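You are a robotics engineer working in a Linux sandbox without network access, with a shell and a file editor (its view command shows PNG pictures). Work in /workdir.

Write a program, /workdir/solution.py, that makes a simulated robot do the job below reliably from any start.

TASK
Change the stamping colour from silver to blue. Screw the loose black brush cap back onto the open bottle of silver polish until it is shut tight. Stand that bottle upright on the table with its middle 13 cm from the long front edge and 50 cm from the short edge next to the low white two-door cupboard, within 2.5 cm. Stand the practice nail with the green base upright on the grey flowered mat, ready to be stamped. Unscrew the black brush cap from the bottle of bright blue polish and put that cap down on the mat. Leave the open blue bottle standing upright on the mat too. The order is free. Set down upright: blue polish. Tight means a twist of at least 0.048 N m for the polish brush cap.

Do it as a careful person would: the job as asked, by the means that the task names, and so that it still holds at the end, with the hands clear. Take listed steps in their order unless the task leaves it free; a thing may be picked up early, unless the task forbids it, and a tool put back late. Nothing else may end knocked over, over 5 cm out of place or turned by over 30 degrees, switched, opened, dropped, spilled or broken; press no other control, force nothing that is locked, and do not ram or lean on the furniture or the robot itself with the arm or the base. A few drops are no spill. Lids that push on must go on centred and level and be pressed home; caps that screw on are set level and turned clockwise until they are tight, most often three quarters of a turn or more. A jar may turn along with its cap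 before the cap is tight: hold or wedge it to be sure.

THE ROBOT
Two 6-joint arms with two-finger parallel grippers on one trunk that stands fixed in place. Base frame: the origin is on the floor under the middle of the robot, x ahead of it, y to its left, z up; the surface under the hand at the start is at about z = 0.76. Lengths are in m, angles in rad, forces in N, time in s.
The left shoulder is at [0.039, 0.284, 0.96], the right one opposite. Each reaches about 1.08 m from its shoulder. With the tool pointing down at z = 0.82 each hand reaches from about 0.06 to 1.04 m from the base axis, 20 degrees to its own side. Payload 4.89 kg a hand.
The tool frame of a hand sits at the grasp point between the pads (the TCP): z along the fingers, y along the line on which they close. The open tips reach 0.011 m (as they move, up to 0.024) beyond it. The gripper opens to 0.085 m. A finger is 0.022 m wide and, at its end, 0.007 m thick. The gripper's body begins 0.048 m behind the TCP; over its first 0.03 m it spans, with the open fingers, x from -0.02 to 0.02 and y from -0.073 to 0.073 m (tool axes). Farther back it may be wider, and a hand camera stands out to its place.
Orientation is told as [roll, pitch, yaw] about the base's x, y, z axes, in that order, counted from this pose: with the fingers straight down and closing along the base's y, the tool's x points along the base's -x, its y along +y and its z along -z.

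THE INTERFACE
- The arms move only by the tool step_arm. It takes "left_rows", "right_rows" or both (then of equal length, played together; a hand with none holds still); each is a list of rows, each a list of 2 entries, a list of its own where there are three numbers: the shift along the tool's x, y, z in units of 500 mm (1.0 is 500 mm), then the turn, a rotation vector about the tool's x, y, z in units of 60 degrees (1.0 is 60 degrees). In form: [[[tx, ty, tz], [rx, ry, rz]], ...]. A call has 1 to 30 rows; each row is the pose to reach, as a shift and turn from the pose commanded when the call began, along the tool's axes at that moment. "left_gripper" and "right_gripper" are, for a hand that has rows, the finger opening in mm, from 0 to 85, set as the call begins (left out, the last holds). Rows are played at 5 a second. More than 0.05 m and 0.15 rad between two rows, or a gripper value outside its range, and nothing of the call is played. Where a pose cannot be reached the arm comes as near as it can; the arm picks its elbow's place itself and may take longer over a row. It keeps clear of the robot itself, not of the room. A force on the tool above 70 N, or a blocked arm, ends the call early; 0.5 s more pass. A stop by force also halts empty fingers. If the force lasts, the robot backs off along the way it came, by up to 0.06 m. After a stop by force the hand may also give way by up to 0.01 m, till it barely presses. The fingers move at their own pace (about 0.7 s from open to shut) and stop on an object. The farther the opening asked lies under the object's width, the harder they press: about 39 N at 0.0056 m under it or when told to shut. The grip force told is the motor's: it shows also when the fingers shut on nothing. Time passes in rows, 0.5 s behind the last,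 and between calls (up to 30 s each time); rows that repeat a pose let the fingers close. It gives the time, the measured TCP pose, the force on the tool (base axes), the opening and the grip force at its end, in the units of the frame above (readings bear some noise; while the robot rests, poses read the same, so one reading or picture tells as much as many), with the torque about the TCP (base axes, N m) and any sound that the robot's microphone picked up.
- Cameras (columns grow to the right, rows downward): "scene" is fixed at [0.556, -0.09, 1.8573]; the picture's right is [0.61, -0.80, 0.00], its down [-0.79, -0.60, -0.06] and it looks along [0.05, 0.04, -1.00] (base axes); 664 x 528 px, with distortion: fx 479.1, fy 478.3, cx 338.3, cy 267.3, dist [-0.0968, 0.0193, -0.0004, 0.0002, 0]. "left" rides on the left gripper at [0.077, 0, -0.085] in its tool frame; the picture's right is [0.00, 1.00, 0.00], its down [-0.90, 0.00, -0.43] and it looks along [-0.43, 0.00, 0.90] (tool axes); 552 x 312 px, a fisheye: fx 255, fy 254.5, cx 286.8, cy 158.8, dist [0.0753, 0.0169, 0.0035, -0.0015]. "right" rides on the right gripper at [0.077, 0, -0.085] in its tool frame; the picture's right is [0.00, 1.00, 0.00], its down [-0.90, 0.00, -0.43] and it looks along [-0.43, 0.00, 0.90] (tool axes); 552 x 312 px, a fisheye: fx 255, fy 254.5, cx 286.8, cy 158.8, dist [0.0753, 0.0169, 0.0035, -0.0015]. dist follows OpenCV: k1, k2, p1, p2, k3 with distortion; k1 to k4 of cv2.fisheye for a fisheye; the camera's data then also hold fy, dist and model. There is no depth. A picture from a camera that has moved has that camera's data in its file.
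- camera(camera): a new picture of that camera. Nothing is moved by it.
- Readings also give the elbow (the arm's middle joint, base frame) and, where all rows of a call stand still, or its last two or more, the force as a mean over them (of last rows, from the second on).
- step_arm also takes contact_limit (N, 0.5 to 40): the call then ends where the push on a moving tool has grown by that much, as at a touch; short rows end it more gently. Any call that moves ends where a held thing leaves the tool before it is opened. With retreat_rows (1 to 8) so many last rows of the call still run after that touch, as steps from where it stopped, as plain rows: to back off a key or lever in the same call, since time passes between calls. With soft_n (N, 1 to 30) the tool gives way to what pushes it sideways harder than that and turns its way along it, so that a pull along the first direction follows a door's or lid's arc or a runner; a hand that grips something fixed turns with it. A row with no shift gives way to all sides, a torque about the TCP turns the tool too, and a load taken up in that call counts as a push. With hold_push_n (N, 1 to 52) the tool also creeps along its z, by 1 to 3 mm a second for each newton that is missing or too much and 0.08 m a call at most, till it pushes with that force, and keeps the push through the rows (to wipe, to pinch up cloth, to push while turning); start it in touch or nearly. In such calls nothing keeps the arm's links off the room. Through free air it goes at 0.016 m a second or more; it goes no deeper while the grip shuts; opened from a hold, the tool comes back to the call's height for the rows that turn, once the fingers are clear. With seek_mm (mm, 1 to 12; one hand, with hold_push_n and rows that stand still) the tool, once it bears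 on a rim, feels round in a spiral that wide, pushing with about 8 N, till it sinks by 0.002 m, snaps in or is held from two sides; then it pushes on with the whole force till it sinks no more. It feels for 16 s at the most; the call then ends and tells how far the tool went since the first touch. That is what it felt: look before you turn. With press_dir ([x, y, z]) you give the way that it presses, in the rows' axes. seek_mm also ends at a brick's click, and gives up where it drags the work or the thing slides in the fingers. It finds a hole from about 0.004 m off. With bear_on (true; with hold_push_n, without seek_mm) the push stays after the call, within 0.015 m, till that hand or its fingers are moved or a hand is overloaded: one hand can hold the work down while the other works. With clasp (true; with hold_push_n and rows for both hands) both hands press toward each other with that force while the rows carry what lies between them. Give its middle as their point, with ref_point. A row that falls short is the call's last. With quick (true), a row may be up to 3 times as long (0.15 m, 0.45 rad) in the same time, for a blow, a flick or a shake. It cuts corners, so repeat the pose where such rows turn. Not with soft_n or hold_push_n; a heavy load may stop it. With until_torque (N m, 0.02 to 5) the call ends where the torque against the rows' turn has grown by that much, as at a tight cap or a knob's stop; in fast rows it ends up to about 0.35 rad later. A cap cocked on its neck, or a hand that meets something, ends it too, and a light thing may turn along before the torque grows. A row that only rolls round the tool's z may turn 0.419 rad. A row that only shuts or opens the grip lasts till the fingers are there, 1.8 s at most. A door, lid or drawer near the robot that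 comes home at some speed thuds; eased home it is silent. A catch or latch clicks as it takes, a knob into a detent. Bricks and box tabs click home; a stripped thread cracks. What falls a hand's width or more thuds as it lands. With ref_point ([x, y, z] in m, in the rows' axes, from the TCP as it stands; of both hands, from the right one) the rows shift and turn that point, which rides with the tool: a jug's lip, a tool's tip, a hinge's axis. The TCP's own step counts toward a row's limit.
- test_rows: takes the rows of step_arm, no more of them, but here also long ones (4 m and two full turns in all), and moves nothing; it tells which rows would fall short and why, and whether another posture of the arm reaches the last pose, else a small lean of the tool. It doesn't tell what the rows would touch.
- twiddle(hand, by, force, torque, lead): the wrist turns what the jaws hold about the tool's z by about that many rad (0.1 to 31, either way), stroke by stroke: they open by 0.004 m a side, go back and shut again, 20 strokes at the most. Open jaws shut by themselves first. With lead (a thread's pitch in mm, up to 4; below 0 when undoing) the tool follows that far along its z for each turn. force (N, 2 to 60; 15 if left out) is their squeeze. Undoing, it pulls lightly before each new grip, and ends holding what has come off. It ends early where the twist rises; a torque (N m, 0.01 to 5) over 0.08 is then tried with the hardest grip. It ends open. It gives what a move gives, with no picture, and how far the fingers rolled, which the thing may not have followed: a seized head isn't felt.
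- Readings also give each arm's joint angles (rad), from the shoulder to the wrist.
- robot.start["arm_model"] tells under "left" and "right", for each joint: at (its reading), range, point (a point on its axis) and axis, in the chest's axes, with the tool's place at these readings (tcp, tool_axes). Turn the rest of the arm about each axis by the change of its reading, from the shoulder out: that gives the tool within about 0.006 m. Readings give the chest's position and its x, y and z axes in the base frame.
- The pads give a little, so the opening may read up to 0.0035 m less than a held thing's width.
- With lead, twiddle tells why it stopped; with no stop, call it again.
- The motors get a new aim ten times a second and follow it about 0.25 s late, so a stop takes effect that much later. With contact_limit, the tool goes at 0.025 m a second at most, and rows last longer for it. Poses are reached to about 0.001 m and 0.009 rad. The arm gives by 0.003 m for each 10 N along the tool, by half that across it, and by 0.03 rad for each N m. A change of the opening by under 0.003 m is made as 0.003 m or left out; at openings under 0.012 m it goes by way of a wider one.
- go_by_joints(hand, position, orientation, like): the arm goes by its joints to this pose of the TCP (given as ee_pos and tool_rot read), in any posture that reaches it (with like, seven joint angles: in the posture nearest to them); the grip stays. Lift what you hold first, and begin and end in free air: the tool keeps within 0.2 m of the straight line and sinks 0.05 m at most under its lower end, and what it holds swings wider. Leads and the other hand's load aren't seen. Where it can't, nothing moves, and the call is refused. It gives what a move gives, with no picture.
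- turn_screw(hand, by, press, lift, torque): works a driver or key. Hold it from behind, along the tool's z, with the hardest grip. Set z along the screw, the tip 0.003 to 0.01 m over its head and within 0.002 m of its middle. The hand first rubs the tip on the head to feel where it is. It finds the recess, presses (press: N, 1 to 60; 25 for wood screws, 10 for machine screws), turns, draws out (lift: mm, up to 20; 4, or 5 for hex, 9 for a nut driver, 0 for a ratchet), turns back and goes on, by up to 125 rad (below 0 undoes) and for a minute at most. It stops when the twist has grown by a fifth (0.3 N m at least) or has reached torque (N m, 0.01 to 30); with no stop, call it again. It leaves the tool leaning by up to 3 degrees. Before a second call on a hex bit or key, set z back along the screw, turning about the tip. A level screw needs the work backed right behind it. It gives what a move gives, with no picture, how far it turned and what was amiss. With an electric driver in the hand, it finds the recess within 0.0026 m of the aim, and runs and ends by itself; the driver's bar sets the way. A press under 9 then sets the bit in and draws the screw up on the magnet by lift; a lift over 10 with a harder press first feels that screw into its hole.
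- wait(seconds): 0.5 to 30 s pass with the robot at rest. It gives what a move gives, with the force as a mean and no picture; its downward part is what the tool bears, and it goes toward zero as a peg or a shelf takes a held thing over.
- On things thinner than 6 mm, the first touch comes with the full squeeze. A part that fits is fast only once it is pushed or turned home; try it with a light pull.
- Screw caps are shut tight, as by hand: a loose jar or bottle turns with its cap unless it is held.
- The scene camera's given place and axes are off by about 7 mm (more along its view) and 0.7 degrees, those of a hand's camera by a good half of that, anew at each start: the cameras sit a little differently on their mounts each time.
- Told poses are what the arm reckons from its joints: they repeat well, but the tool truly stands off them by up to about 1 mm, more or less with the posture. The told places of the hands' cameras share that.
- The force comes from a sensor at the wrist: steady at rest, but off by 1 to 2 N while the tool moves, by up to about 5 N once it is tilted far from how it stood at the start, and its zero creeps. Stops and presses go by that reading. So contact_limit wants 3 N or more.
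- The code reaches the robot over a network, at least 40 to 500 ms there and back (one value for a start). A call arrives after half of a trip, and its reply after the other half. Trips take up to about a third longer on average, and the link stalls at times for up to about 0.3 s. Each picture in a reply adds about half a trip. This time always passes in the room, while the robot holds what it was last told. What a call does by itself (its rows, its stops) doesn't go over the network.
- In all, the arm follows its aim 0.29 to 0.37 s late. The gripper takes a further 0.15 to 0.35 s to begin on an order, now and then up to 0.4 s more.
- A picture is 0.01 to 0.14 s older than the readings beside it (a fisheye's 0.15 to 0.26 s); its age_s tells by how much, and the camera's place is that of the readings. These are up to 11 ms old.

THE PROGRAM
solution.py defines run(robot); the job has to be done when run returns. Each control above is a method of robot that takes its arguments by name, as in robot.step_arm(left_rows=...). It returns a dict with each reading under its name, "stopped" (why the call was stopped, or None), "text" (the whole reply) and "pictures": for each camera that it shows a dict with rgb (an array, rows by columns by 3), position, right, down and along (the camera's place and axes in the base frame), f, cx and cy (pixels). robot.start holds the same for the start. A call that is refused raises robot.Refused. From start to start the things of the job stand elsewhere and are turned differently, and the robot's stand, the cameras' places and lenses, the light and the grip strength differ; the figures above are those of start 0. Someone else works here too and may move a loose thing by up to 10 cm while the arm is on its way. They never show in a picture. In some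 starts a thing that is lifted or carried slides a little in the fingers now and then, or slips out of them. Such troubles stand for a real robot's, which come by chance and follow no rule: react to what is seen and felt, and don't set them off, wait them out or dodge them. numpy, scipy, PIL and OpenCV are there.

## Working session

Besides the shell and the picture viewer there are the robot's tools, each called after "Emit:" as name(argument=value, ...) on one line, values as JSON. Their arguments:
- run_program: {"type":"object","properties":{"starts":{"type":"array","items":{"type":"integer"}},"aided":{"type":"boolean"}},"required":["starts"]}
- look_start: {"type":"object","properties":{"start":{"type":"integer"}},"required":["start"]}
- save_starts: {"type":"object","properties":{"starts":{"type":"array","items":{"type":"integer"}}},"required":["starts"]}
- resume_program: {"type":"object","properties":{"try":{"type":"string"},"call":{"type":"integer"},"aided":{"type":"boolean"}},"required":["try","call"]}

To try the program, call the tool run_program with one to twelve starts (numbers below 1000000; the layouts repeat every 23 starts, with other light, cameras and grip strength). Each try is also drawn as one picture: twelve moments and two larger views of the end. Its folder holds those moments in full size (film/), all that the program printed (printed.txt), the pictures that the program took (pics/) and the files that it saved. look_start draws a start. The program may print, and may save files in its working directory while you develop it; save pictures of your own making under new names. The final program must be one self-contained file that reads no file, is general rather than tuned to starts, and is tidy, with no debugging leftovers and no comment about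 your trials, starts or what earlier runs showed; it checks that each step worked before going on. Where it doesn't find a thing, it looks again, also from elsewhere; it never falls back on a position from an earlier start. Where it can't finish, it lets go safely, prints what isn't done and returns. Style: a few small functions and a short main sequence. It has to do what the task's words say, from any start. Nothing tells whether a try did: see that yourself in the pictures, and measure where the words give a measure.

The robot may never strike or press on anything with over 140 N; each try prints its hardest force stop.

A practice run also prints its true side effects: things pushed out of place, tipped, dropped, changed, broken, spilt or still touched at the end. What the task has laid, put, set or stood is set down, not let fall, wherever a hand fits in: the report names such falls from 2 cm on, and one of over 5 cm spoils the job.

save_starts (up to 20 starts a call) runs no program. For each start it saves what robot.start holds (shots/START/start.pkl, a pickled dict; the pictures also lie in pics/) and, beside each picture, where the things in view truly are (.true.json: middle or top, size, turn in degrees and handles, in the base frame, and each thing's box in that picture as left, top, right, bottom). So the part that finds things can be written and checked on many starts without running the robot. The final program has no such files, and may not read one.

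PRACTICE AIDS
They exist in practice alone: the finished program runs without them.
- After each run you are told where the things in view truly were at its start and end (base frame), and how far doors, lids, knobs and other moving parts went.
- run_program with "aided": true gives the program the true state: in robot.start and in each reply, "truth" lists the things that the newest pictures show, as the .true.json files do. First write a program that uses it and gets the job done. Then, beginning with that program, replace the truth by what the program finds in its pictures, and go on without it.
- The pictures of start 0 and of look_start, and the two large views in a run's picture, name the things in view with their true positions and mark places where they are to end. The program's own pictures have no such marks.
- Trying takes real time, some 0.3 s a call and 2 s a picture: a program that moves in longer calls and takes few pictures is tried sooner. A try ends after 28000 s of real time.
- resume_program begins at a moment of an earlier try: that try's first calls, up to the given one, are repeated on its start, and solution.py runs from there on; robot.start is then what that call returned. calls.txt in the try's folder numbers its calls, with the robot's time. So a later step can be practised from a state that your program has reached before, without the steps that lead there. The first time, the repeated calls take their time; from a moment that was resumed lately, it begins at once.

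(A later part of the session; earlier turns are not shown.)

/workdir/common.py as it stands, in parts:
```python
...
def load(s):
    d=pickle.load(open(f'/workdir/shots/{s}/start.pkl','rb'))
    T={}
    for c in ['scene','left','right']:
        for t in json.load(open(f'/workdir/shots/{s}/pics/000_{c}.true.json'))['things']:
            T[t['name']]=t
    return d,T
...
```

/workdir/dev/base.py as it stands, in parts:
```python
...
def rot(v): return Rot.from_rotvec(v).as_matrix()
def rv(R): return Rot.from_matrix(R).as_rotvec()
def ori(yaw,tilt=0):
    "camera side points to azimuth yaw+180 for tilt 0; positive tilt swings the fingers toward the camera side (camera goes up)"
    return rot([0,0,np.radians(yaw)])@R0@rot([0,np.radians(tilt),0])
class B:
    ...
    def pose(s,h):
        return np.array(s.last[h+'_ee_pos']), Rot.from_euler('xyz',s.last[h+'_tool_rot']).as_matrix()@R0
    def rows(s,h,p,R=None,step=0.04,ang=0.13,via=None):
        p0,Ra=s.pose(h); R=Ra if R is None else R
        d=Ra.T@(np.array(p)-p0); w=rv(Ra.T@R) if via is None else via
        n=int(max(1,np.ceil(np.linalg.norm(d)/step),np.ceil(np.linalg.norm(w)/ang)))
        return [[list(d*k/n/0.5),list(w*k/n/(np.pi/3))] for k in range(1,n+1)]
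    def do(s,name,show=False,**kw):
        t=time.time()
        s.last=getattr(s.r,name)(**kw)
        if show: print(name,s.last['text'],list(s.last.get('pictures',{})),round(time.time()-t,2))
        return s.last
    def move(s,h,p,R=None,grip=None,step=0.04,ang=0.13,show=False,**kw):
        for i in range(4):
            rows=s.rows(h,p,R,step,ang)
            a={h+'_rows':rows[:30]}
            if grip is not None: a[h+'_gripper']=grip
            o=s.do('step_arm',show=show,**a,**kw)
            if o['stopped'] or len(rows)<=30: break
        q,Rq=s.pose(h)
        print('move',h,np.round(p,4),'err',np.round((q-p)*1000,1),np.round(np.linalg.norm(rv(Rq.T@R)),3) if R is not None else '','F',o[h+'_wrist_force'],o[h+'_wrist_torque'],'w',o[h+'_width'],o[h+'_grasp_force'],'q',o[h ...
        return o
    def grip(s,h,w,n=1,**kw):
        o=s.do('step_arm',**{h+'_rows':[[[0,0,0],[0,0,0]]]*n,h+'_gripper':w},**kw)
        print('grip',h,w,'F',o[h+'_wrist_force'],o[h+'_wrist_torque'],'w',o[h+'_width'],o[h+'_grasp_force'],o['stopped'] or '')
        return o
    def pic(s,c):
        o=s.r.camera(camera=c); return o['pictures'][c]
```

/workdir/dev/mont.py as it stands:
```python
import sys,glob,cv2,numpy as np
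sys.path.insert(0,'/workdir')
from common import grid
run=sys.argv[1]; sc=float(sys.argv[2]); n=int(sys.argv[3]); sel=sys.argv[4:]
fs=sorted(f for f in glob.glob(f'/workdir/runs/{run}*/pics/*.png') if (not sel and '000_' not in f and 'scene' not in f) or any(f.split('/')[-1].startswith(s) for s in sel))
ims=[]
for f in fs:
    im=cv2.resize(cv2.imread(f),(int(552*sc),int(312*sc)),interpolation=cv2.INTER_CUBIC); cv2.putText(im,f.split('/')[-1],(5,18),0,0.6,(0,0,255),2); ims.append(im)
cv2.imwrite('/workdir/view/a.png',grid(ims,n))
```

View /workdir/view/a.png

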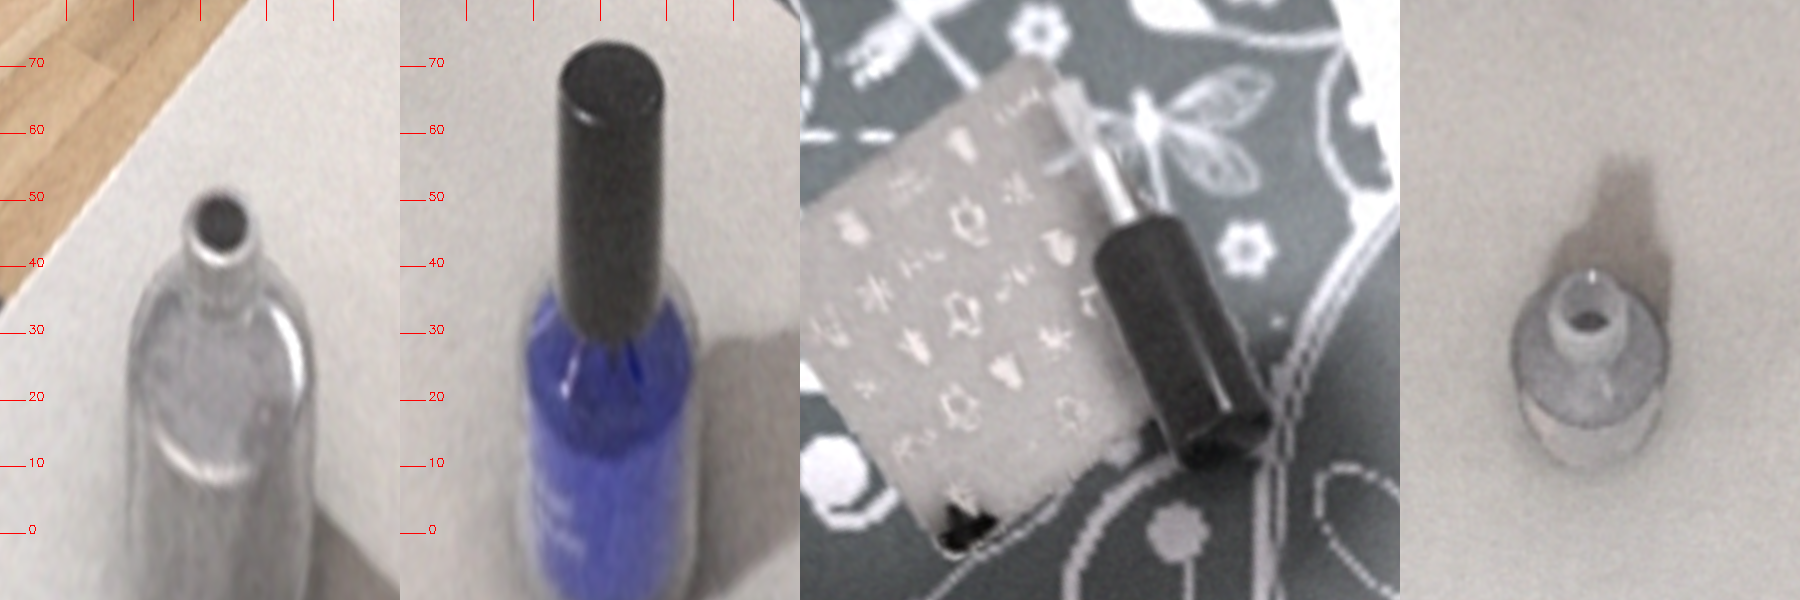

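View /workdir/runs/003_start0/film.png

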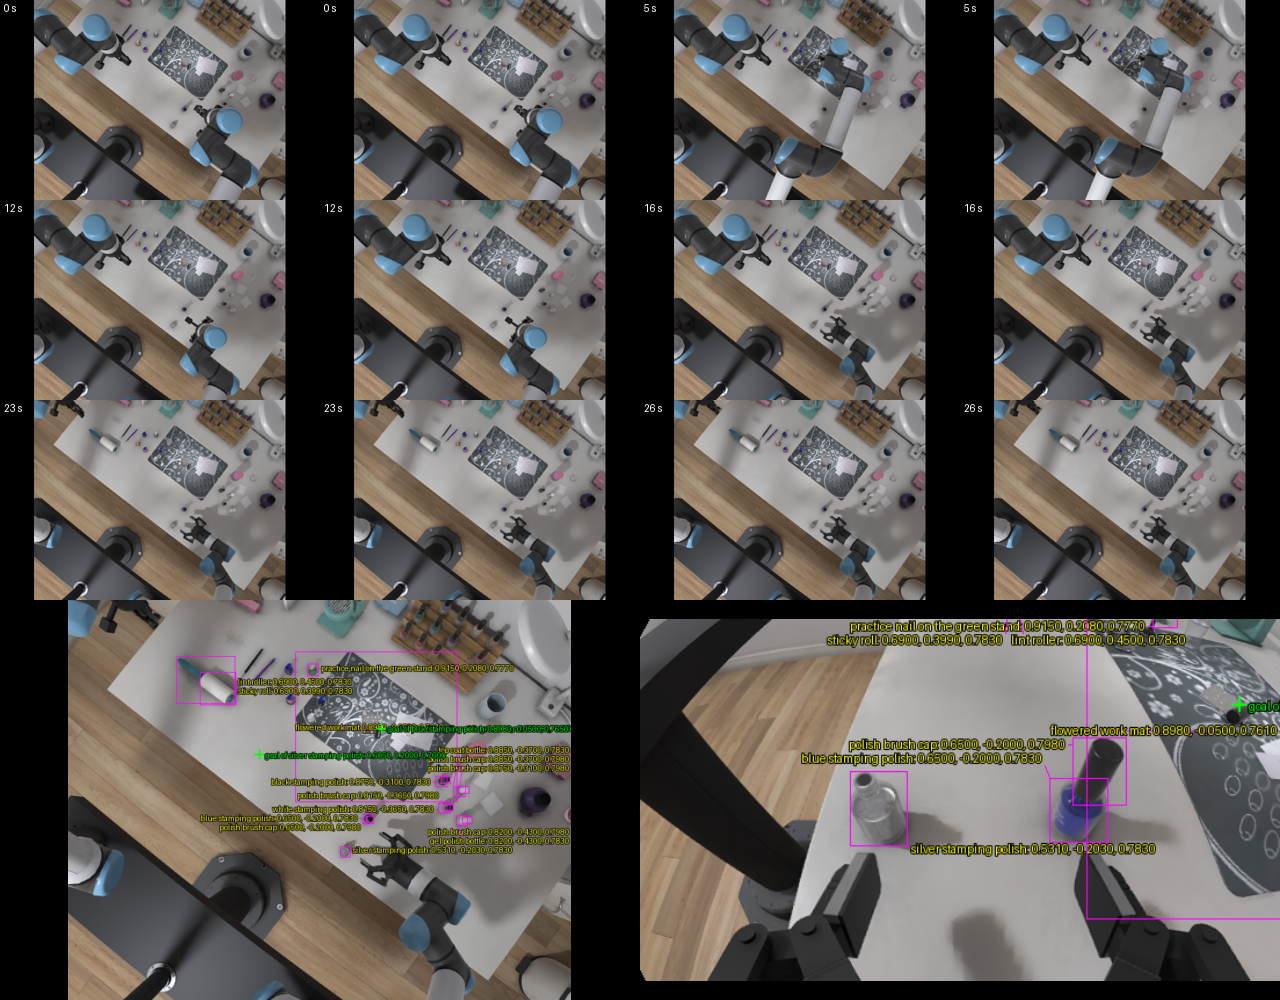

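```bash
cd /workdir; cat > dev/kin.py <<'EOF'
import numpy as np, pickle
from scipy.spatial.transform import Rotation as Rot
import sys; sys.path.insert(0,'/workdir/dev')
from base import *
d=pickle.load(open('/workdir/shots/0/start.pkl','rb'))
class K:
    def __init__(s,m):
        i=[0,1,3,4,5,6]
        s.at=np.array(m['at'])[i]; s.rng=np.array(m['range'])[i]; s.pt=np.array(m['point'])[i]+[0,0,0.96]; s.ax=np.array(m['axis'])[i]
        s.tcp=np.array(m['tcp'])+[0,0,0.96]; s.R=np.array(m['tool_axes']).T
    def fk(s,q):
        R=np.eye(3); t=np.zeros(3); P=[];A=[]
        for k in range(6):
            P.append(R@s.pt[k]+t); A.append(R@s.ax[k])
            Q=rot(s.ax[k]*(q[k]-s.at[k])); t=t+R@(s.pt[k]-Q@s.pt[k]); R=R@Q
        return R@s.tcp+t,R@s.R,np.array(P),np.array(A)
    def ik(s,p,R,q):
        q=q.copy()
        for it in range(60):
            a,B_,P,A=s.fk(q); e=np.r_[p-a,0.3*rv(R@B_.T)]
            if np.linalg.norm(e)<1e-4: return q,True
            J=np.vstack([np.cross(A,a-P).T,0.3*A.T])
            dq=J.T@np.linalg.solve(J@J.T+1e-4*np.eye(6),e); dq*=min(1,0.2/np.abs(dq).max())
            q=np.clip(q+dq,s.rng[:,0],s.rng[:,1])
        return q,False
KK={h:K(d['arm_model'][h]) for h in ['left','right']}
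def show(h,p,R,lab=''):
    k=KK[h]; q,ok=k.ik(np.array(p),R,k.at); _,_,P,A=k.fk(q)
    print(lab,h,np.round(p,3),ok,np.round(np.degrees(q)),'fore',np.round(P[3]-[0,0,.76],3),'w1',np.round(P[4]-[0,0,.76],3),'int',np.round(p-R[:,2]*0.242-[0,0,.76],3))
if __name__=='__main__':
  for ex,my in [(0.425,0),(0.425,-0.1),(0.525,-0.1),(0.525,-0.05),(0.525,0)]:
    W=np.array([ex+0.11,my,0.76]); print(ex,my)
    for h,o,sg in [('left','right',1),('right','left',-1)]:
        az=-110*sg
        R=ori(az+180,72); show(h,W+[0,0,0.018]-0.01*R[:,2],R,'hold')
        R=ori(az-90*sg+180,60); show(o,W+[0,0,0.09]-0.015*R[:,2],R,'  ins')
    R=ori(27,-30); show('right',np.array([ex+0.408,my-0.01,0.77])-0.015*R[:,2],R,'pick')
EOF
python3 dev/kin.py
```

```text
0.425 0
hold left [0.538 0.009 0.781] True [  6.  46. 105. 114.  23.  51.] fore [0.551 0.36  0.155] w1 [0.537 0.234 0.155] int [0.617 0.225 0.096]
  ins right [ 0.547 -0.004  0.857] True [17. 53. 61. 60. 59. 20.] fore [ 0.725 -0.215  0.3  ] w1 [ 0.688 -0.093  0.3  ] int [ 0.744 -0.076  0.218]
hold right [ 0.538 -0.009  0.781] True [  6.  46. 105. 114.  23.  51.] fore [ 0.551 -0.36   0.155] w1 [ 0.537 -0.234  0.155] int [ 0.617 -0.225  0.096]
  ins left [0.547 0.004 0.857] True [17. 52. 61. 60. 59. 20.] fore [0.724 0.215 0.3  ] w1 [0.688 0.093 0.3  ] int [0.744 0.076 0.218]
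pick right [ 0.826 -0.013  0.783] True [ 18.  56.  75. 161.  85.  -8.] fore [ 0.674 -0.216  0.183] w1 [ 0.636 -0.095  0.183] int [ 0.719 -0.068  0.233]
0.425 -0.1
hold left [ 0.538 -0.091  0.781] True [ 16.  52. 100. 138.  19.  76.] fore [0.557 0.274 0.119] w1 [0.523 0.152 0.119] int [0.617 0.125 0.096]
  ins right [ 0.547 -0.104  0.857] True [ 9. 47. 71. 62. 65. 15.] fore [ 0.71  -0.31   0.302] w1 [ 0.69  -0.185  0.302] int [ 0.744 -0.176  0.218]
hold right [ 0.538 -0.109  0.781] True [ -4.  43. 107.  98.  30.  35.] fore [ 0.546 -0.448  0.174] w1 [ 0.555 -0.321  0.174] int [ 0.617 -0.325  0.096]
  ins left [ 0.547 -0.096  0.857] True [24. 60. 47. 56. 53. 25.] fore [0.738 0.117 0.297] w1 [0.687 0.001 0.297] int [ 0.744 -0.024  0.218]
pick right [ 0.826 -0.113  0.783] True [ 10.  51.  85. 165.  82. -15.] fore [ 0.654 -0.309  0.184] w1 [ 0.632 -0.183  0.184] int [ 0.719 -0.168  0.233]
0.525 -0.1
hold left [ 0.638 -0.091  0.781] True [ 13.  58.  82. 120.  19.  70.] fore [0.655 0.271 0.129] w1 [0.625 0.147 0.129] int [0.717 0.125 0.096]
  ins right [ 0.647 -0.104  0.857] True [ 8. 62. 42. 47. 66. 15.] fore [ 0.807 -0.309  0.302] w1 [ 0.79  -0.184  0.302] int [ 0.844 -0.176  0.218]
hold right [ 0.638 -0.109  0.781] True [-3. 51. 88. 88. 29. 35.] fore [ 0.646 -0.448  0.173] w1 [ 0.654 -0.321  0.173] int [ 0.717 -0.325  0.096]
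  ins left [ 0.647 -0.096  0.857] False [21. 97.  2. 12. 55. 24.] fore [0.815 0.127 0.089] w1 [0.77  0.009 0.089] int [ 0.844 -0.024  0.218]
pick right [ 0.926 -0.113  0.783] True [  9.  62.  62. 152.  81. -16.] fore [ 0.751 -0.307  0.185] w1 [ 0.732 -0.182  0.185] int [ 0.819 -0.168  0.233]
0.525 -0.05
hold left [ 0.638 -0.041  0.781] True [  9.  55.  85. 110.  21.  59.] fore [0.652 0.315 0.145] w1 [0.631 0.19  0.145] int [0.717 0.175 0.096]
  ins right [ 0.647 -0.054  0.857] True [11. 65. 36. 45. 63. 17.] fore [ 0.814 -0.262  0.301] w1 [ 0.789 -0.137  0.301] int [ 0.844 -0.126  0.218]
hold right [ 0.638 -0.059  0.781] True [ 1. 52. 88. 94. 26. 42.] fore [ 0.649 -0.403  0.167] w1 [ 0.647 -0.276  0.167] int [ 0.717 -0.275  0.096]
  ins left [ 0.647 -0.046  0.857] True [18. 78.  9. 34. 58. 21.] fore [0.827 0.165 0.299] w1 [0.788 0.044 0.299] int [0.844 0.026 0.218]
pick right [ 0.926 -0.063  0.783] True [ 12.  64.  57. 150.  83. -13.] fore [ 0.76  -0.261  0.184] w1 [ 0.733 -0.137  0.184] int [ 0.819 -0.118  0.233]
0.525 0
hold left [0.638 0.009 0.781] True [  5.  53.  87. 101.  23.  49.] fore [0.65  0.359 0.158] w1 [0.639 0.232 0.158] int [0.717 0.225 0.096]
  ins right [ 0.647 -0.004  0.857] True [15. 70. 27. 42. 60. 19.] fore [ 0.821 -0.214  0.3  ] w1 [ 0.789 -0.091  0.3  ] int [ 0.844 -0.076  0.218]
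hold right [ 0.638 -0.009  0.781] True [  5.  53.  87. 101.  23.  50.] fore [ 0.65  -0.359  0.158] w1 [ 0.639 -0.232  0.158] int [ 0.717 -0.225  0.096]
  ins left [0.647 0.004 0.857] True [15. 70. 27. 42. 60. 19.] fore [0.821 0.214 0.3  ] w1 [0.789 0.091 0.3  ] int [0.844 0.076 0.218]
pick right [ 0.926 -0.013  0.783] True [ 16.  67.  51. 147.  84. -10.] fore [ 0.769 -0.214  0.183] w1 [ 0.735 -0.092  0.183] int [ 0.819 -0.068  0.233]
```

```bash
cd /workdir; python3 - <<'EOF'
s=open('dev/base.py').read()
s=s.replace("""        q,Rq=s.pose(h)
""","""        if fine and not o['stopped']:
            for i in range(2):
                q,Rq=s.pose(h)
                if np.linalg.norm(q-p)<0.0003: break
                o=s.do('step_arm',**{h+'_rows':s.rows(h,p,R)})
        q,Rq=s.pose(h)
""").replace("show=False,**kw):\n        for i in range(4)","show=False,fine=False,**kw):\n        for i in range(4)")
s=s.replace("if not l.startswith(('left_','right_','chest','time'))","if not l.startswith(('left_','right_','chest','time','left joints','right joints'))")
s=s.replace("'q',o[h+'_joint angles'],","")
s+='''
    def tw(s,h,**kw):
        o=s.do('twiddle',hand=h,**kw)
        print('twiddle',kw,o['stopped'],[l for l in o['text'].split('\\n') if not l.startswith(('left_','right_','chest'))],o[h+'_ee_pos'],o[h+'_tool_rot'],o[h+'_wrist_force'],o[h+'_wrist_torque'],o[h+'_width'])
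        return o
    def truth(s,c='scene'):
        o=s.r.camera(camera=c)
        for t in o.get('truth',[]):
            if any(k in t['name'] for k in ['silver','blue','green']) or ('cap' in t['name'] and t['centre'][1]>-0.29): print('   T',t['name'],t['centre'],t['yaw'],t['tilt'])
Z=np.array([0,0,1.])
'''
open('dev/base.py','w').write(s)
EOF
cat > dev/e2.py <<'EOF'
def run(robot):
    b=B(robot); h='right'
    b.move(h,[0.585,-0.05,0.81],ori(0),grip=50,fine=True)
    for w in (50,28,14):
        b.move(h,[0.585,-0.05,0.79],ori(0),grip=w,fine=True)
        b.move(h,[0.585,-0.05,0.77],ori(0),step=0.001,contact_limit=3)
        b.move(h,[0.585,-0.05,0.79],ori(0))
    S=np.array([0.531,-0.203,0.76]); W=np.array([0.585,-0.05,0.76])
    b.move(h,W+0.12*Z,ori(0),grip=55)
    b.move(h,S+0.12*Z,ori(0))
    b.move(h,S+0.032*Z,ori(0),fine=True)
    b.grip(h,25); b.pic(h)
    b.move(h,S+0.04*Z,ori(0))
    b.move(h,W+0.04*Z,ori(-20),step=0.02,fine=True)
    b.move(h,W+0.030*Z,ori(-20),step=0.001,contact_limit=3)
    b.grip(h,50)
    b.move(h,W+0.15*Z,ori(-20))
    # cap
    C=np.array([0.881,-0.069,0.770]); R=ori(23,-30); a=np.array([np.cos(0.4),np.sin(0.4),0])
    tip=C-0.001*a; tip[2]=0.761+0.0015+0.011*0.5
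    P=tip-0.024*R[:,2]
    b.move(h,P+0.08*Z,R,grip=35)
    b.move('left',W+[0.04,0.12,0.15],ori(70,72),grip=60)
    Rh=ori(70,72); H=W+0.018*Z-0.012*Rh[:,2]
    b.move('left',H+[0.02,0.055,0.005],Rh,fine=True); b.pic('left')
    b.move('left',H,Rh,step=0.02,fine=True); b.pic('left')
    b.grip('left',24); b.pic('left')
    b.move(h,P+0.02*Z,R,fine=True); b.pic(h)
    b.move(h,P,R,step=0.004,contact_limit=4); b.pic(h)
    b.grip(h,12); b.pic(h)
    b.move(h,P+0.05*Z,R); b.pic(h)
    Ri=ori(-20,60)
    b.move(h,W+[0.12,-0.04,0.14],ori(0,0))
    b.move(h,W+0.10*Z-0.018*Ri[:,2],Ri,fine=True); b.pic(h); b.pic('left'); b.truth()
EOF
cat dev/base.py dev/e2.py > solution.py
```

```text
(no output)
```

Emit:
run_program(starts=[0], aided=true)

```text
start 0: the program ran to its end; ended at 73 s after 60 calls; force stops 0; side effects: silver polish is still touched; picture: runs/004_start0/film.png
truly, at the start (base frame, m): silver stamping polish middle [0.531, -0.203, 0.783], turned -151.0 degrees; table front strip top [0.605, -0.05, 0.76], turned -90.0 degrees; practice nail on the green stand middle [0.915, 0.208, 0.777], turned -90.0 degrees; flowered work mat middle [0.898, -0.05, 0.761], turned -90.0 degrees; blue stamping polish middle [0.65, -0.2, 0.783], turned -90.0 degrees; polish brush cap middle [0.65, -0.2, 0.798], turned -90.0 degrees; polish brush cap middle [0.815, -0.365, 0.798], turned -101.0 degrees; polish brush cap middle [0.875, -0.31, 0.798], turned -87.0 degrees; polish brush cap middle [0.82, -0.43, 0.798], turned -59.0 degrees; white stamping polish middle [0.815, -0.365, 0.783], turned -101.0 degrees; polish brush cap middle [0.885, -0.37, 0.798], turned -73.0 degrees; black stamping polish middle [0.875, -0.31, 0.783], turned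 -87.0 degrees; gel polish bottle middle [0.82, -0.43, 0.783], turned -59.0 degrees; practice nail on the pink stand middle [0.8, 0.205, 0.777], turned -86.0 degrees; practice nail on the white stand middle [0.79, 0.12, 0.778], turned -95.0 degrees; practice nail on the yellow stand middle [0.805, 0.265, 0.777], turned -68.0 degrees
truly, at the end (base frame, m): silver stamping polish middle [0.585, -0.051, 0.784], turned -170.0 degrees; table front strip top [0.605, -0.05, 0.76], turned -90.0 degrees; practice nail on the green stand middle [0.915, 0.208, 0.777], turned -90.0 degrees; flowered work mat middle [0.898, -0.05, 0.761], turned -90.0 degrees; blue stamping polish middle [0.65, -0.2, 0.783], turned -90.0 degrees; polish brush cap middle [0.65, -0.2, 0.798], turned -90.0 degrees; practice nail on the grey stand middle [0.783, 0.065, 0.778], turned -78.0 degrees; practice nail on the white stand middle [0.79, 0.12, 0.778], turned -95.0 degrees; penguin stamping plate middle [0.889, -0.038, 0.762], turned 127.0 degrees; practice nail on the black stand middle [0.85, 0.125, 0.778], turned -104.0 degrees; polish brush cap middle [0.911, -0.056, 0.77], turned 59.0 degrees; practice nail on the pink stand middle [0.8, 0.205, 0.777], turned -86.0 degrees; jelly stamper middle [0.92, 0.115, 0.784], turned -90.0 degrees; jelly stamper head middle [0.92, 0.115, 0.813], slid to -0.0 (shut 0.0, open 0.004); practice nail on the yellow stand middle [0.805, 0.265, 0.777], turned -68.0 degrees; paper towel middle [0.952, -0.154, 0.762], its own corners [[0.89, -0.11, 0.762], [0.931, -0.228, 0.762], [1.015, -0.199, 0.762], [0.974, -0.081, 0.762]], 100% lying open
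truly, parts that move: sticky roll turns from 0 (shut) to 360 (open) degrees: -0 at the start, -0 to -0 on the way, -0 at the end; jelly stamper head slides from 0 (shut) to 4 (open) mm: -0 at the start, -0 to -0 on the way, -0 at the end
, -0.7, -0.7] [0.12, -0.06, -0.01] w 0.028 18.4  []
move right [ 0.585 -0.05   0.8  ] err [-0.6  0.5 -0.2] 0.008 F [-1.0, -0.6, -0.9] [0.07, -0.14, 0.02] w 0.028 18.1  []
move right [ 0.585 -0.05   0.79 ] err [ 0.2 -0.5  2. ] 0.004 F [-0.5, -0.3, 0.8] [0.06, -0.08, 0.01] w 0.028 18.0 stopped in row 10 (right hand): the force on the tool changed by as much as was asked; the commanded pose now lies on the row's line, as far along as the tool got ["stopped in row 10 (right hand): the force on the tool changed by as much as was asked; the commanded pose now lies on the row's line, as far along as the tool got"]
grip right 50 F [-0.5, -0.3, 0.4] [0.06, -0.07, 0.02] w 0.0504 0.0 
move right [ 0.585 -0.05   0.91 ] err [ 0.3 -0.8  0. ] 0.006 F [-0.5, -0.2, 0.0] [0.04, -0.08, 0.0] w 0.0504 0.0  []
move right [ 0.869  -0.0741  0.8688] err [-0.2  0.1  1. ] 0.004 F [-1.7, 1.0, -0.9] [-0.09, -0.27, -0.11] w 0.0351 0.1  []
move left [0.625 0.07  0.91 ] err [ 0.4  0.  -0.5] 0.003 F [0.7, 0.2, -0.5] [-0.05, -0.02, -0.07] w 0.0603 0.1  []
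move left [0.6089 0.0157 0.7867] err [0.2 0.5 0.2] 0.007 F [0.3, 0.2, -0.2] [-0.03, -0.06, -0.02] w 0.0603 0.1  []
move left [ 0.5889 -0.0393  0.7817] err [0.6 0.5 1.7] 0.011 F [-3.2, 4.6, 14.5] [1.42, -0.35, 0.33] w 0.0603 0.1  []
grip left 24 F [-2.5, 4.4, 13.9] [1.42, -0.31, 0.4] w 0.028 21.9 
move right [ 0.869  -0.0741  0.8088] err [ 0.4 -0.3 -0.2] 0.01 F [-1.5, 1.3, -1.2] [-0.12, -0.25, -0.11] w 0.0351 0.1  []
move right [ 0.869  -0.0741  0.7888] err [-0.7  0.2  0.3] 0.005 F [-1.4, 0.7, -0.8] [-0.07, -0.21, -0.07] w 0.0351 0.0  []
grip right 12 F [-1.5, 1.1, -0.8] [-0.1, -0.21, -0.09] w 0.016 22.7 
move right [ 0.869  -0.0741  0.8388] err [ 0.5 -0.1 -0.8] 0.002 F [-1.4, 1.0, -1.1] [-0.08, -0.23, -0.1] w 0.0116 0.0 stopped in row 2 (right hand): the held thing left the tool; the commanded pose is now the measured one ['stopped in row 2 (right hand): the held thing left the tool; the commanded pose is now the measured one']
move right [ 0.705 -0.09   0.9  ] err [-0.1 -0.3  0.6] 0.008 F [-0.4, -0.7, -0.2] [0.11, -0.04, 0.0] w 0.0116 0.0  []
move right [ 0.5996 -0.0553  0.869 ] err [0.3 0.1 0. ] 0.005 F [3.3, -3.0, -0.9] [0.28, 0.31, -0.16] w 0.0116 0.1  []
   T silver stamping polish [0.585, -0.051, 0.784] -170.0 0
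   T practice nail on the green stand [0.915, 0.208, 0.777] -90.0 0
   T blue stamping polish [0.65, -0.2, 0.783] -90.0 0
   T polish brush cap [0.65, -0.2, 0.798] -90.0 0
   T polish brush cap [0.911, -0.056, 0.77] 59.0 90
```

```bash
cd /workdir; r=$(ls runs | tail -1); cat runs/$r/printed.txt; python3 dev/mont.py $r 1.2 3; tail -1 runs/$r/calls.txt
```

```text
move right [ 0.585 -0.05   0.81 ] err [-0.5  0.  -0.6] 0.002 F [-0.2, -0.3, 0.3] [0.05, -0.04, 0.02] w 0.0504 0.0  []
move right [ 0.585 -0.05   0.79 ] err [-0.6 -0.5  0.2] 0.002 F [-0.2, -0.2, -0.1] [0.03, -0.03, 0.02] w 0.0504 0.1  []
move right [ 0.585 -0.05   0.77 ] err [-0.6 -0.4 10.6] 0.0 F [0.0, -0.5, 0.7] [0.08, -0.02, 0.02] w 0.0504 0.1 stopped in row 12 (right hand): the force on the tool changed by as much as was asked; the commanded pose now lies on the row's line, as far along as the tool got ["stopped in row 12 (right hand): the force on the tool changed by as much as was asked; the commanded pose now lies on the row's line, as far along as the tool got"]
move right [ 0.585 -0.05   0.79 ] err [ 0.3  0.3 -0.2] 0.002 F [-0.6, -0.5, 0.2] [0.07, -0.09, 0.0] w 0.0504 0.0  []
move right [ 0.585 -0.05   0.79 ] err [-0.2 -0.2  0.3] 0.006 F [-0.1, -0.6, -0.5] [0.09, -0.01, 0.0] w 0.0284 0.0  []
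move right [ 0.585 -0.05   0.77 ] err [-0.2 -0.2 13.5] 0.004 F [-0.3, -0.3, 0.8] [0.03, -0.03, 0.02] w 0.0284 0.0 stopped in row 9 (right hand): the force on the tool changed by as much as was asked; the commanded pose now lies on the row's line, as far along as the tool got ["stopped in row 9 (right hand): the force on the tool changed by as much as was asked; the commanded pose now lies on the row's line, as far along as the tool got"]
move right [ 0.585 -0.05   0.79 ] err [-0.3 -0.1 -0.2] 0.005 F [-0.3, -0.7, -0.6] [0.1, -0.04, -0.01] w 0.0284 0.1  []
move right [ 0.585 -0.05   0.79 ] err [-0.2 -0.3 -0.8] 0.004 F [-0.5, -0.5, 0.0] [0.08, -0.08, 0.01] w 0.0144 0.0  []
move right [ 0.585 -0.05   0.77 ] err [-0.2 -0.3 14.1] 0.004 F [-0.5, -0.6, 1.0] [0.07, -0.08, 0.02] w 0.0144 0.0 stopped in row 9 (right hand): the force on the tool changed by as much as was asked; the commanded pose now lies on the row's line, as far along as the tool got ["stopped in row 9 (right hand): the force on the tool changed by as much as was asked; the commanded pose now lies on the row's line, as far along as the tool got"]
move right [ 0.585 -0.05   0.79 ] err [-0.2  0.  -0.1] 0.011 F [-0.6, -1.0, -0.1] [0.15, -0.07, -0.01] w 0.0144 0.0  []
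move right [ 0.585 -0.05   0.88 ] err [0.6 0.4 0.2] 0.008 F [-0.3, -0.3, -0.5] [0.05, -0.04, 0.01] w 0.0552 0.0  []
move right [ 0.531 -0.203  0.88 ] err [ 0.3 -0.3 -0.7] 0.003 F [-0.3, -1.0, -0.4] [0.13, -0.03, 0.01] w 0.0552 0.0  []
move right [ 0.531 -0.203  0.792] err [0.8 0.4 0. ] 0.003 F [-0.3, -0.7, 0.0] [0.09, -0.04, 0.03] w 0.0552 0.0  []
grip right 25 F [-0.3, -0.6, 0.0] [0.08, -0.06, 0.03] w 0.028 18.9 
move right [ 0.531 -0.203  0.8  ] err [-0.3 -0.3 -0.4] 0.003 F [-0.5, -0.7, -0.7] [0.12, -0.06, -0.01] w 0.028 18.4  []
move right [ 0.585 -0.05   0.8  ] err [-0.6  0.5 -0.2] 0.008 F [-1.0, -0.6, -0.9] [0.07, -0.14, 0.02] w 0.028 18.1  []
move right [ 0.585 -0.05   0.79 ] err [ 0.2 -0.5  2. ] 0.004 F [-0.5, -0.3, 0.8] [0.06, -0.08, 0.01] w 0.028 18.0 stopped in row 10 (right hand): the force on the tool changed by as much as was asked; the commanded pose now lies on the row's line, as far along as the tool got ["stopped in row 10 (right hand): the force on the tool changed by as much as was asked; the commanded pose now lies on the row's line, as far along as the tool got"]
grip right 50 F [-0.5, -0.3, 0.4] [0.06, -0.07, 0.02] w 0.0504 0.0 
move right [ 0.585 -0.05   0.91 ] err [ 0.3 -0.8  0. ] 0.006 F [-0.5, -0.2, 0.0] [0.04, -0.08, 0.0] w 0.0504 0.0  []
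move right [ 0.869  -0.0741  0.8688] err [-0.2  0.1  1. ] 0.004 F [-1.7, 1.0, -0.9] [-0.09, -0.27, -0.11] w 0.0351 0.1  []
move left [0.625 0.07  0.91 ] err [ 0.4  0.  -0.5] 0.003 F [0.7, 0.2, -0.5] [-0.05, -0.02, -0.07] w 0.0603 0.1  []
move left [0.6089 0.0157 0.7867] err [0.2 0.5 0.2] 0.007 F [0.3, 0.2, -0.2] [-0.03, -0.06, -0.02] w 0.0603 0.1  []
move left [ 0.5889 -0.0393  0.7817] err [0.6 0.5 1.7] 0.011 F [-3.2, 4.6, 14.5] [1.42, -0.35, 0.33] w 0.0603 0.1  []
grip left 24 F [-2.5, 4.4, 13.9] [1.42, -0.31, 0.4] w 0.028 21.9 
move right [ 0.869  -0.0741  0.8088] err [ 0.4 -0.3 -0.2] 0.01 F [-1.5, 1.3, -1.2] [-0.12, -0.25, -0.11] w 0.0351 0.1  []
move right [ 0.869  -0.0741  0.7888] err [-0.7  0.2  0.3] 0.005 F [-1.4, 0.7, -0.8] [-0.07, -0.21, -0.07] w 0.0351 0.0  []
grip right 12 F [-1.5, 1.1, -0.8] [-0.1, -0.21, -0.09] w 0.016 22.7 
move right [ 0.869  -0.0741  0.8388] err [ 0.5 -0.1 -0.8] 0.002 F [-1.4, 1.0, -1.1] [-0.08, -0.23, -0.1] w 0.0116 0.0 stopped in row 2 (right hand): the held thing left the tool; the commanded pose is now the measured one ['stopped in row 2 (right hand): the held thing left the tool; the commanded pose is now the measured one']
move right [ 0.705 -0.09   0.9  ] err [-0.1 -0.3  0.6] 0.008 F [-0.4, -0.7, -0.2] [0.11, -0.04, 0.0] w 0.0116 0.0  []
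move right [ 0.5996 -0.0553  0.869 ] err [0.3 0.1 0. ] 0.005 F [3.3, -3.0, -0.9] [0.28, 0.31, -0.16] w 0.0116 0.1  []
   T silver stamping polish [0.585, -0.051, 0.784] -170.0 0
   T practice nail on the green stand [0.915, 0.208, 0.777] -90.0 0
   T blue stamping polish [0.65, -0.2, 0.783] -90.0 0
   T polish brush cap [0.65, -0.2, 0.798] -90.0 0
   T polish brush cap [0.911, -0.056, 0.77] 59.0 90
60 72.8 s camera
```

View /workdir/view/a.png

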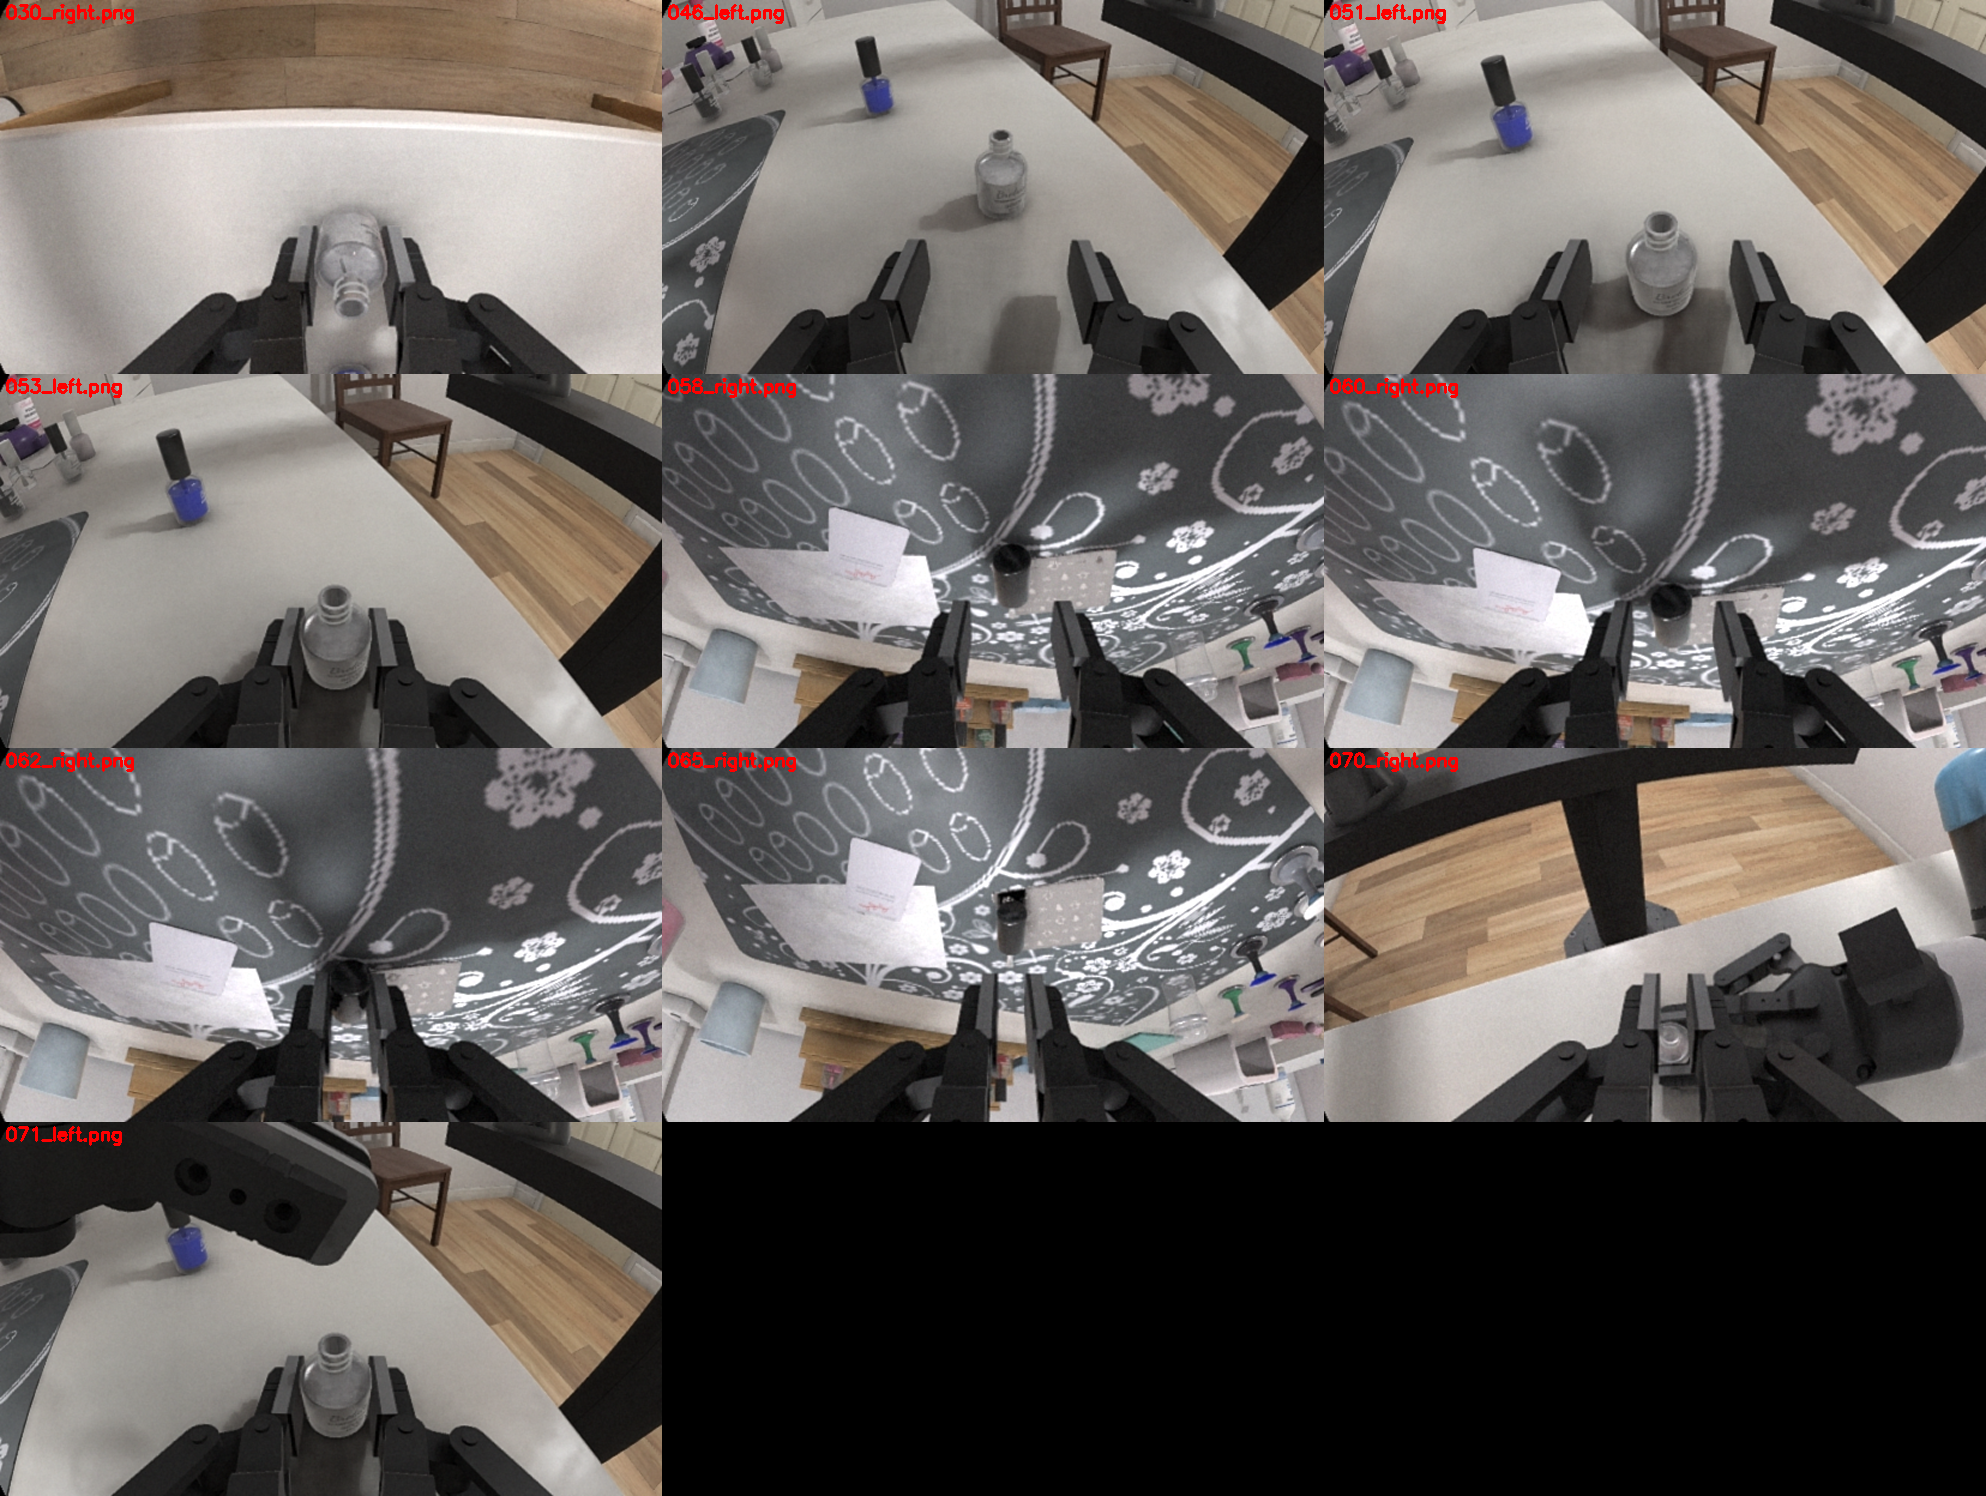

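```bash
cd /workdir; sed -n '44,56p' runs/004_start0/calls.txt; sed -i "s/o\['stopped'\] or '', \[l/[l/" dev/base.py; cat > dev/e3.py <<'EOF'
def run(robot):
    b=B(robot); h='right'
    p,R=b.pose(h); print(p,b.last['right_width'])
    for k in range(1,9):
        b.move(h,p+0.004*k*Z,R); 
        if k in (1,3,5,8): b.pic(h)
    b.truth()
EOF
cat dev/base.py dev/e3.py > solution.py
```

```text
44 58.2 s camera
45 59.3 s step_arm
46 60.2 s step_arm
47 61.1 s step_arm
48 61.2 s camera
49 62.9 s step_arm
50 63.0 s camera
51 65.4 s step_arm
52 65.4 s camera
53 67.2 s step_arm
54 67.2 s camera
55 69.2 s step_arm
56 71.7 s step_arm
```

Emit:
resume_program(try="004_start0", call=51, aided=true)

```text
start 0: the program ran to its end; ended at 74 s after 13 calls; force stops 0; side effects: silver polish is still touched; picture: runs/005_start0/film.png
truly, at the start (base frame, m): silver stamping polish middle [0.531, -0.203, 0.783], turned -151.0 degrees; table front strip top [0.605, -0.05, 0.76], turned -90.0 degrees; practice nail on the green stand middle [0.915, 0.208, 0.777], turned -90.0 degrees; flowered work mat middle [0.898, -0.05, 0.761], turned -90.0 degrees; blue stamping polish middle [0.65, -0.2, 0.783], turned -90.0 degrees; polish brush cap middle [0.65, -0.2, 0.798], turned -90.0 degrees; polish brush cap middle [0.815, -0.365, 0.798], turned -101.0 degrees; polish brush cap middle [0.875, -0.31, 0.798], turned -87.0 degrees; polish brush cap middle [0.82, -0.43, 0.798], turned -59.0 degrees; white stamping polish middle [0.815, -0.365, 0.783], turned -101.0 degrees; polish brush cap middle [0.885, -0.37, 0.798], turned -73.0 degrees; black stamping polish middle [0.875, -0.31, 0.783], turned -87.0 degrees; gel polish bottle middle [0.82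, -0.43, 0.783], turned -59.0 degrees; practice nail on the pink stand middle [0.8, 0.205, 0.777], turned -86.0 degrees; practice nail on the white stand middle [0.79, 0.12, 0.778], turned -95.0 degrees; practice nail on the yellow stand middle [0.805, 0.265, 0.777], turned -68.0 degrees
truly, at the end (base frame, m): silver stamping polish middle [0.585, -0.051, 0.784], turned -170.0 degrees; table front strip top [0.605, -0.05, 0.76], turned -90.0 degrees; practice nail on the green stand middle [0.915, 0.208, 0.777], turned -90.0 degrees; flowered work mat middle [0.898, -0.05, 0.761], turned -90.0 degrees; blue stamping polish middle [0.65, -0.2, 0.783], turned -90.0 degrees; polish brush cap middle [0.902, -0.044, 0.77], turned -50.0 degrees; penguin stamping plate middle [0.889, -0.038, 0.762], turned 127.0 degrees; scraper card middle [0.899, -0.139, 0.762], turned -93.0 degrees; paper towel middle [0.952, -0.154, 0.762], its own corners [[0.89, -0.11, 0.762], [0.931, -0.228, 0.762], [1.015, -0.199, 0.762], [0.974, -0.081, 0.762]], 100% lying open; practice nail on the grey stand middle [0.783, 0.065, 0.778], turned -78.0 degrees; polish brush cap middle [0.65, -0.2, 0.798], turned -90.0 degrees; jelly stamper head middle [0.92, 0.115, 0.813], slid to -0.0 (shut 0.0, open 0.004); jelly stamper middle [0.92, 0.115, 0.784], turned -90.0 degrees; practice nail on the black stand middle [0.85, 0.125, 0.778], turned -104.0 degrees; practice nail on the white stand middle [0.79, 0.12, 0.778], turned -95.0 degrees; polish brush cap middle [0.875, -0.31, 0.798], turned -87.0 degrees
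truly, parts that move: sticky roll turns from 0 (shut) to 360 (open) degrees: -0 at the start, -0 to -0 on the way, -0 at the end; jelly stamper head slides from 0 (shut) to 4 (open) mm: -0 at the start, -0 to -0 on the way, -0 at the end
[ 0.8686 -0.074   0.7889] 0.016
move right [ 0.8686 -0.074   0.7929] err [-0.1  0.1 -0.7] 0.0 F [-1.4, 0.9, -1.3] [-0.06, -0.24, -0.08] w 0.016 22.2 []
move right [ 0.8686 -0.074   0.7969] err [ 0.  -0.5  0.5] 0.0 F [-1.8, 0.6, -1.3] [-0.03, -0.3, -0.09] w 0.016 22.9 []
move right [ 0.8686 -0.074   0.8009] err [ 0.2  0.7 -0. ] 0.0 F [-1.4, 1.0, -1.2] [-0.08, -0.24, -0.1] w 0.016 22.7 []
move right [ 0.8686 -0.074   0.8049] err [-0.3 -0.6 -0.3] 0.0 F [-1.7, 1.0, -1.6] [-0.07, -0.29, -0.11] w 0.016 23.0 []
move right [ 0.8686 -0.074   0.8089] err [0.2 0.4 0.2] 0.0 F [-1.5, 0.2, -1.0] [0.01, -0.23, -0.04] w 0.016 22.5 []
move right [ 0.8686 -0.074   0.8129] err [ 0.5 -0.3 -0. ] 0.002 F [-1.6, 0.7, -1.6] [-0.03, -0.28, -0.1] w 0.0116 0.1 ['stopped in row 1 (right hand): the held thing left the tool; the commanded pose is now the measured one']
move right [ 0.8686 -0.074   0.8169] err [ 0.   0.6 -0. ] 0.002 F [-1.2, 0.8, -1.0] [-0.06, -0.19, -0.08] w 0.0116 0.1 []
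move right [ 0.8686 -0.074   0.8209] err [-0.5 -0.6  0.3] 0.002 F [-1.4, 0.8, -1.4] [-0.05, -0.25, -0.1] w 0.0116 0.1 []
   T silver stamping polish [0.585, -0.051, 0.784] -170.0 0
   T practice nail on the green stand [0.915, 0.208, 0.777] -90.0 0
   T blue stamping polish [0.65, -0.2, 0.783] -90.0 0
   T polish brush cap [0.902, -0.044, 0.77] -50.0 90
   T polish brush cap [0.65, -0.2, 0.798] -90.0 0
```

```bash
cd /workdir; r=$(ls runs | tail -1); echo $r; ls runs/$r/pics | tr '\n' ' '; python3 dev/mont.py $r 1.0 3
```

```text
005_start0
065_right.json 065_right.png 068_right.json 068_right.png 071_right.json 071_right.png 076_right.json 076_right.png 077_scene.json 077_scene.png 
```

```bash
cd /workdir; python3 -c "
from common import *
ims=[]
for f in ['004_start0/pics/062_right','005_start0/pics/065_right','005_start0/pics/068_right','005_start0/pics/071_right','005_start0/pics/076_right']:
    im=cv2.imread('runs/'+f+'.png')[120:280,230:350]; im=(255*(im/255.)**0.55).astype(np.uint8)
    ims.append(cv2.resize(im,None,fx=3,fy=3,interpolation=cv2.INTER_CUBIC))
cv2.imwrite('view/a.png',np.hstack(ims))"
```

```text
(no output)
```

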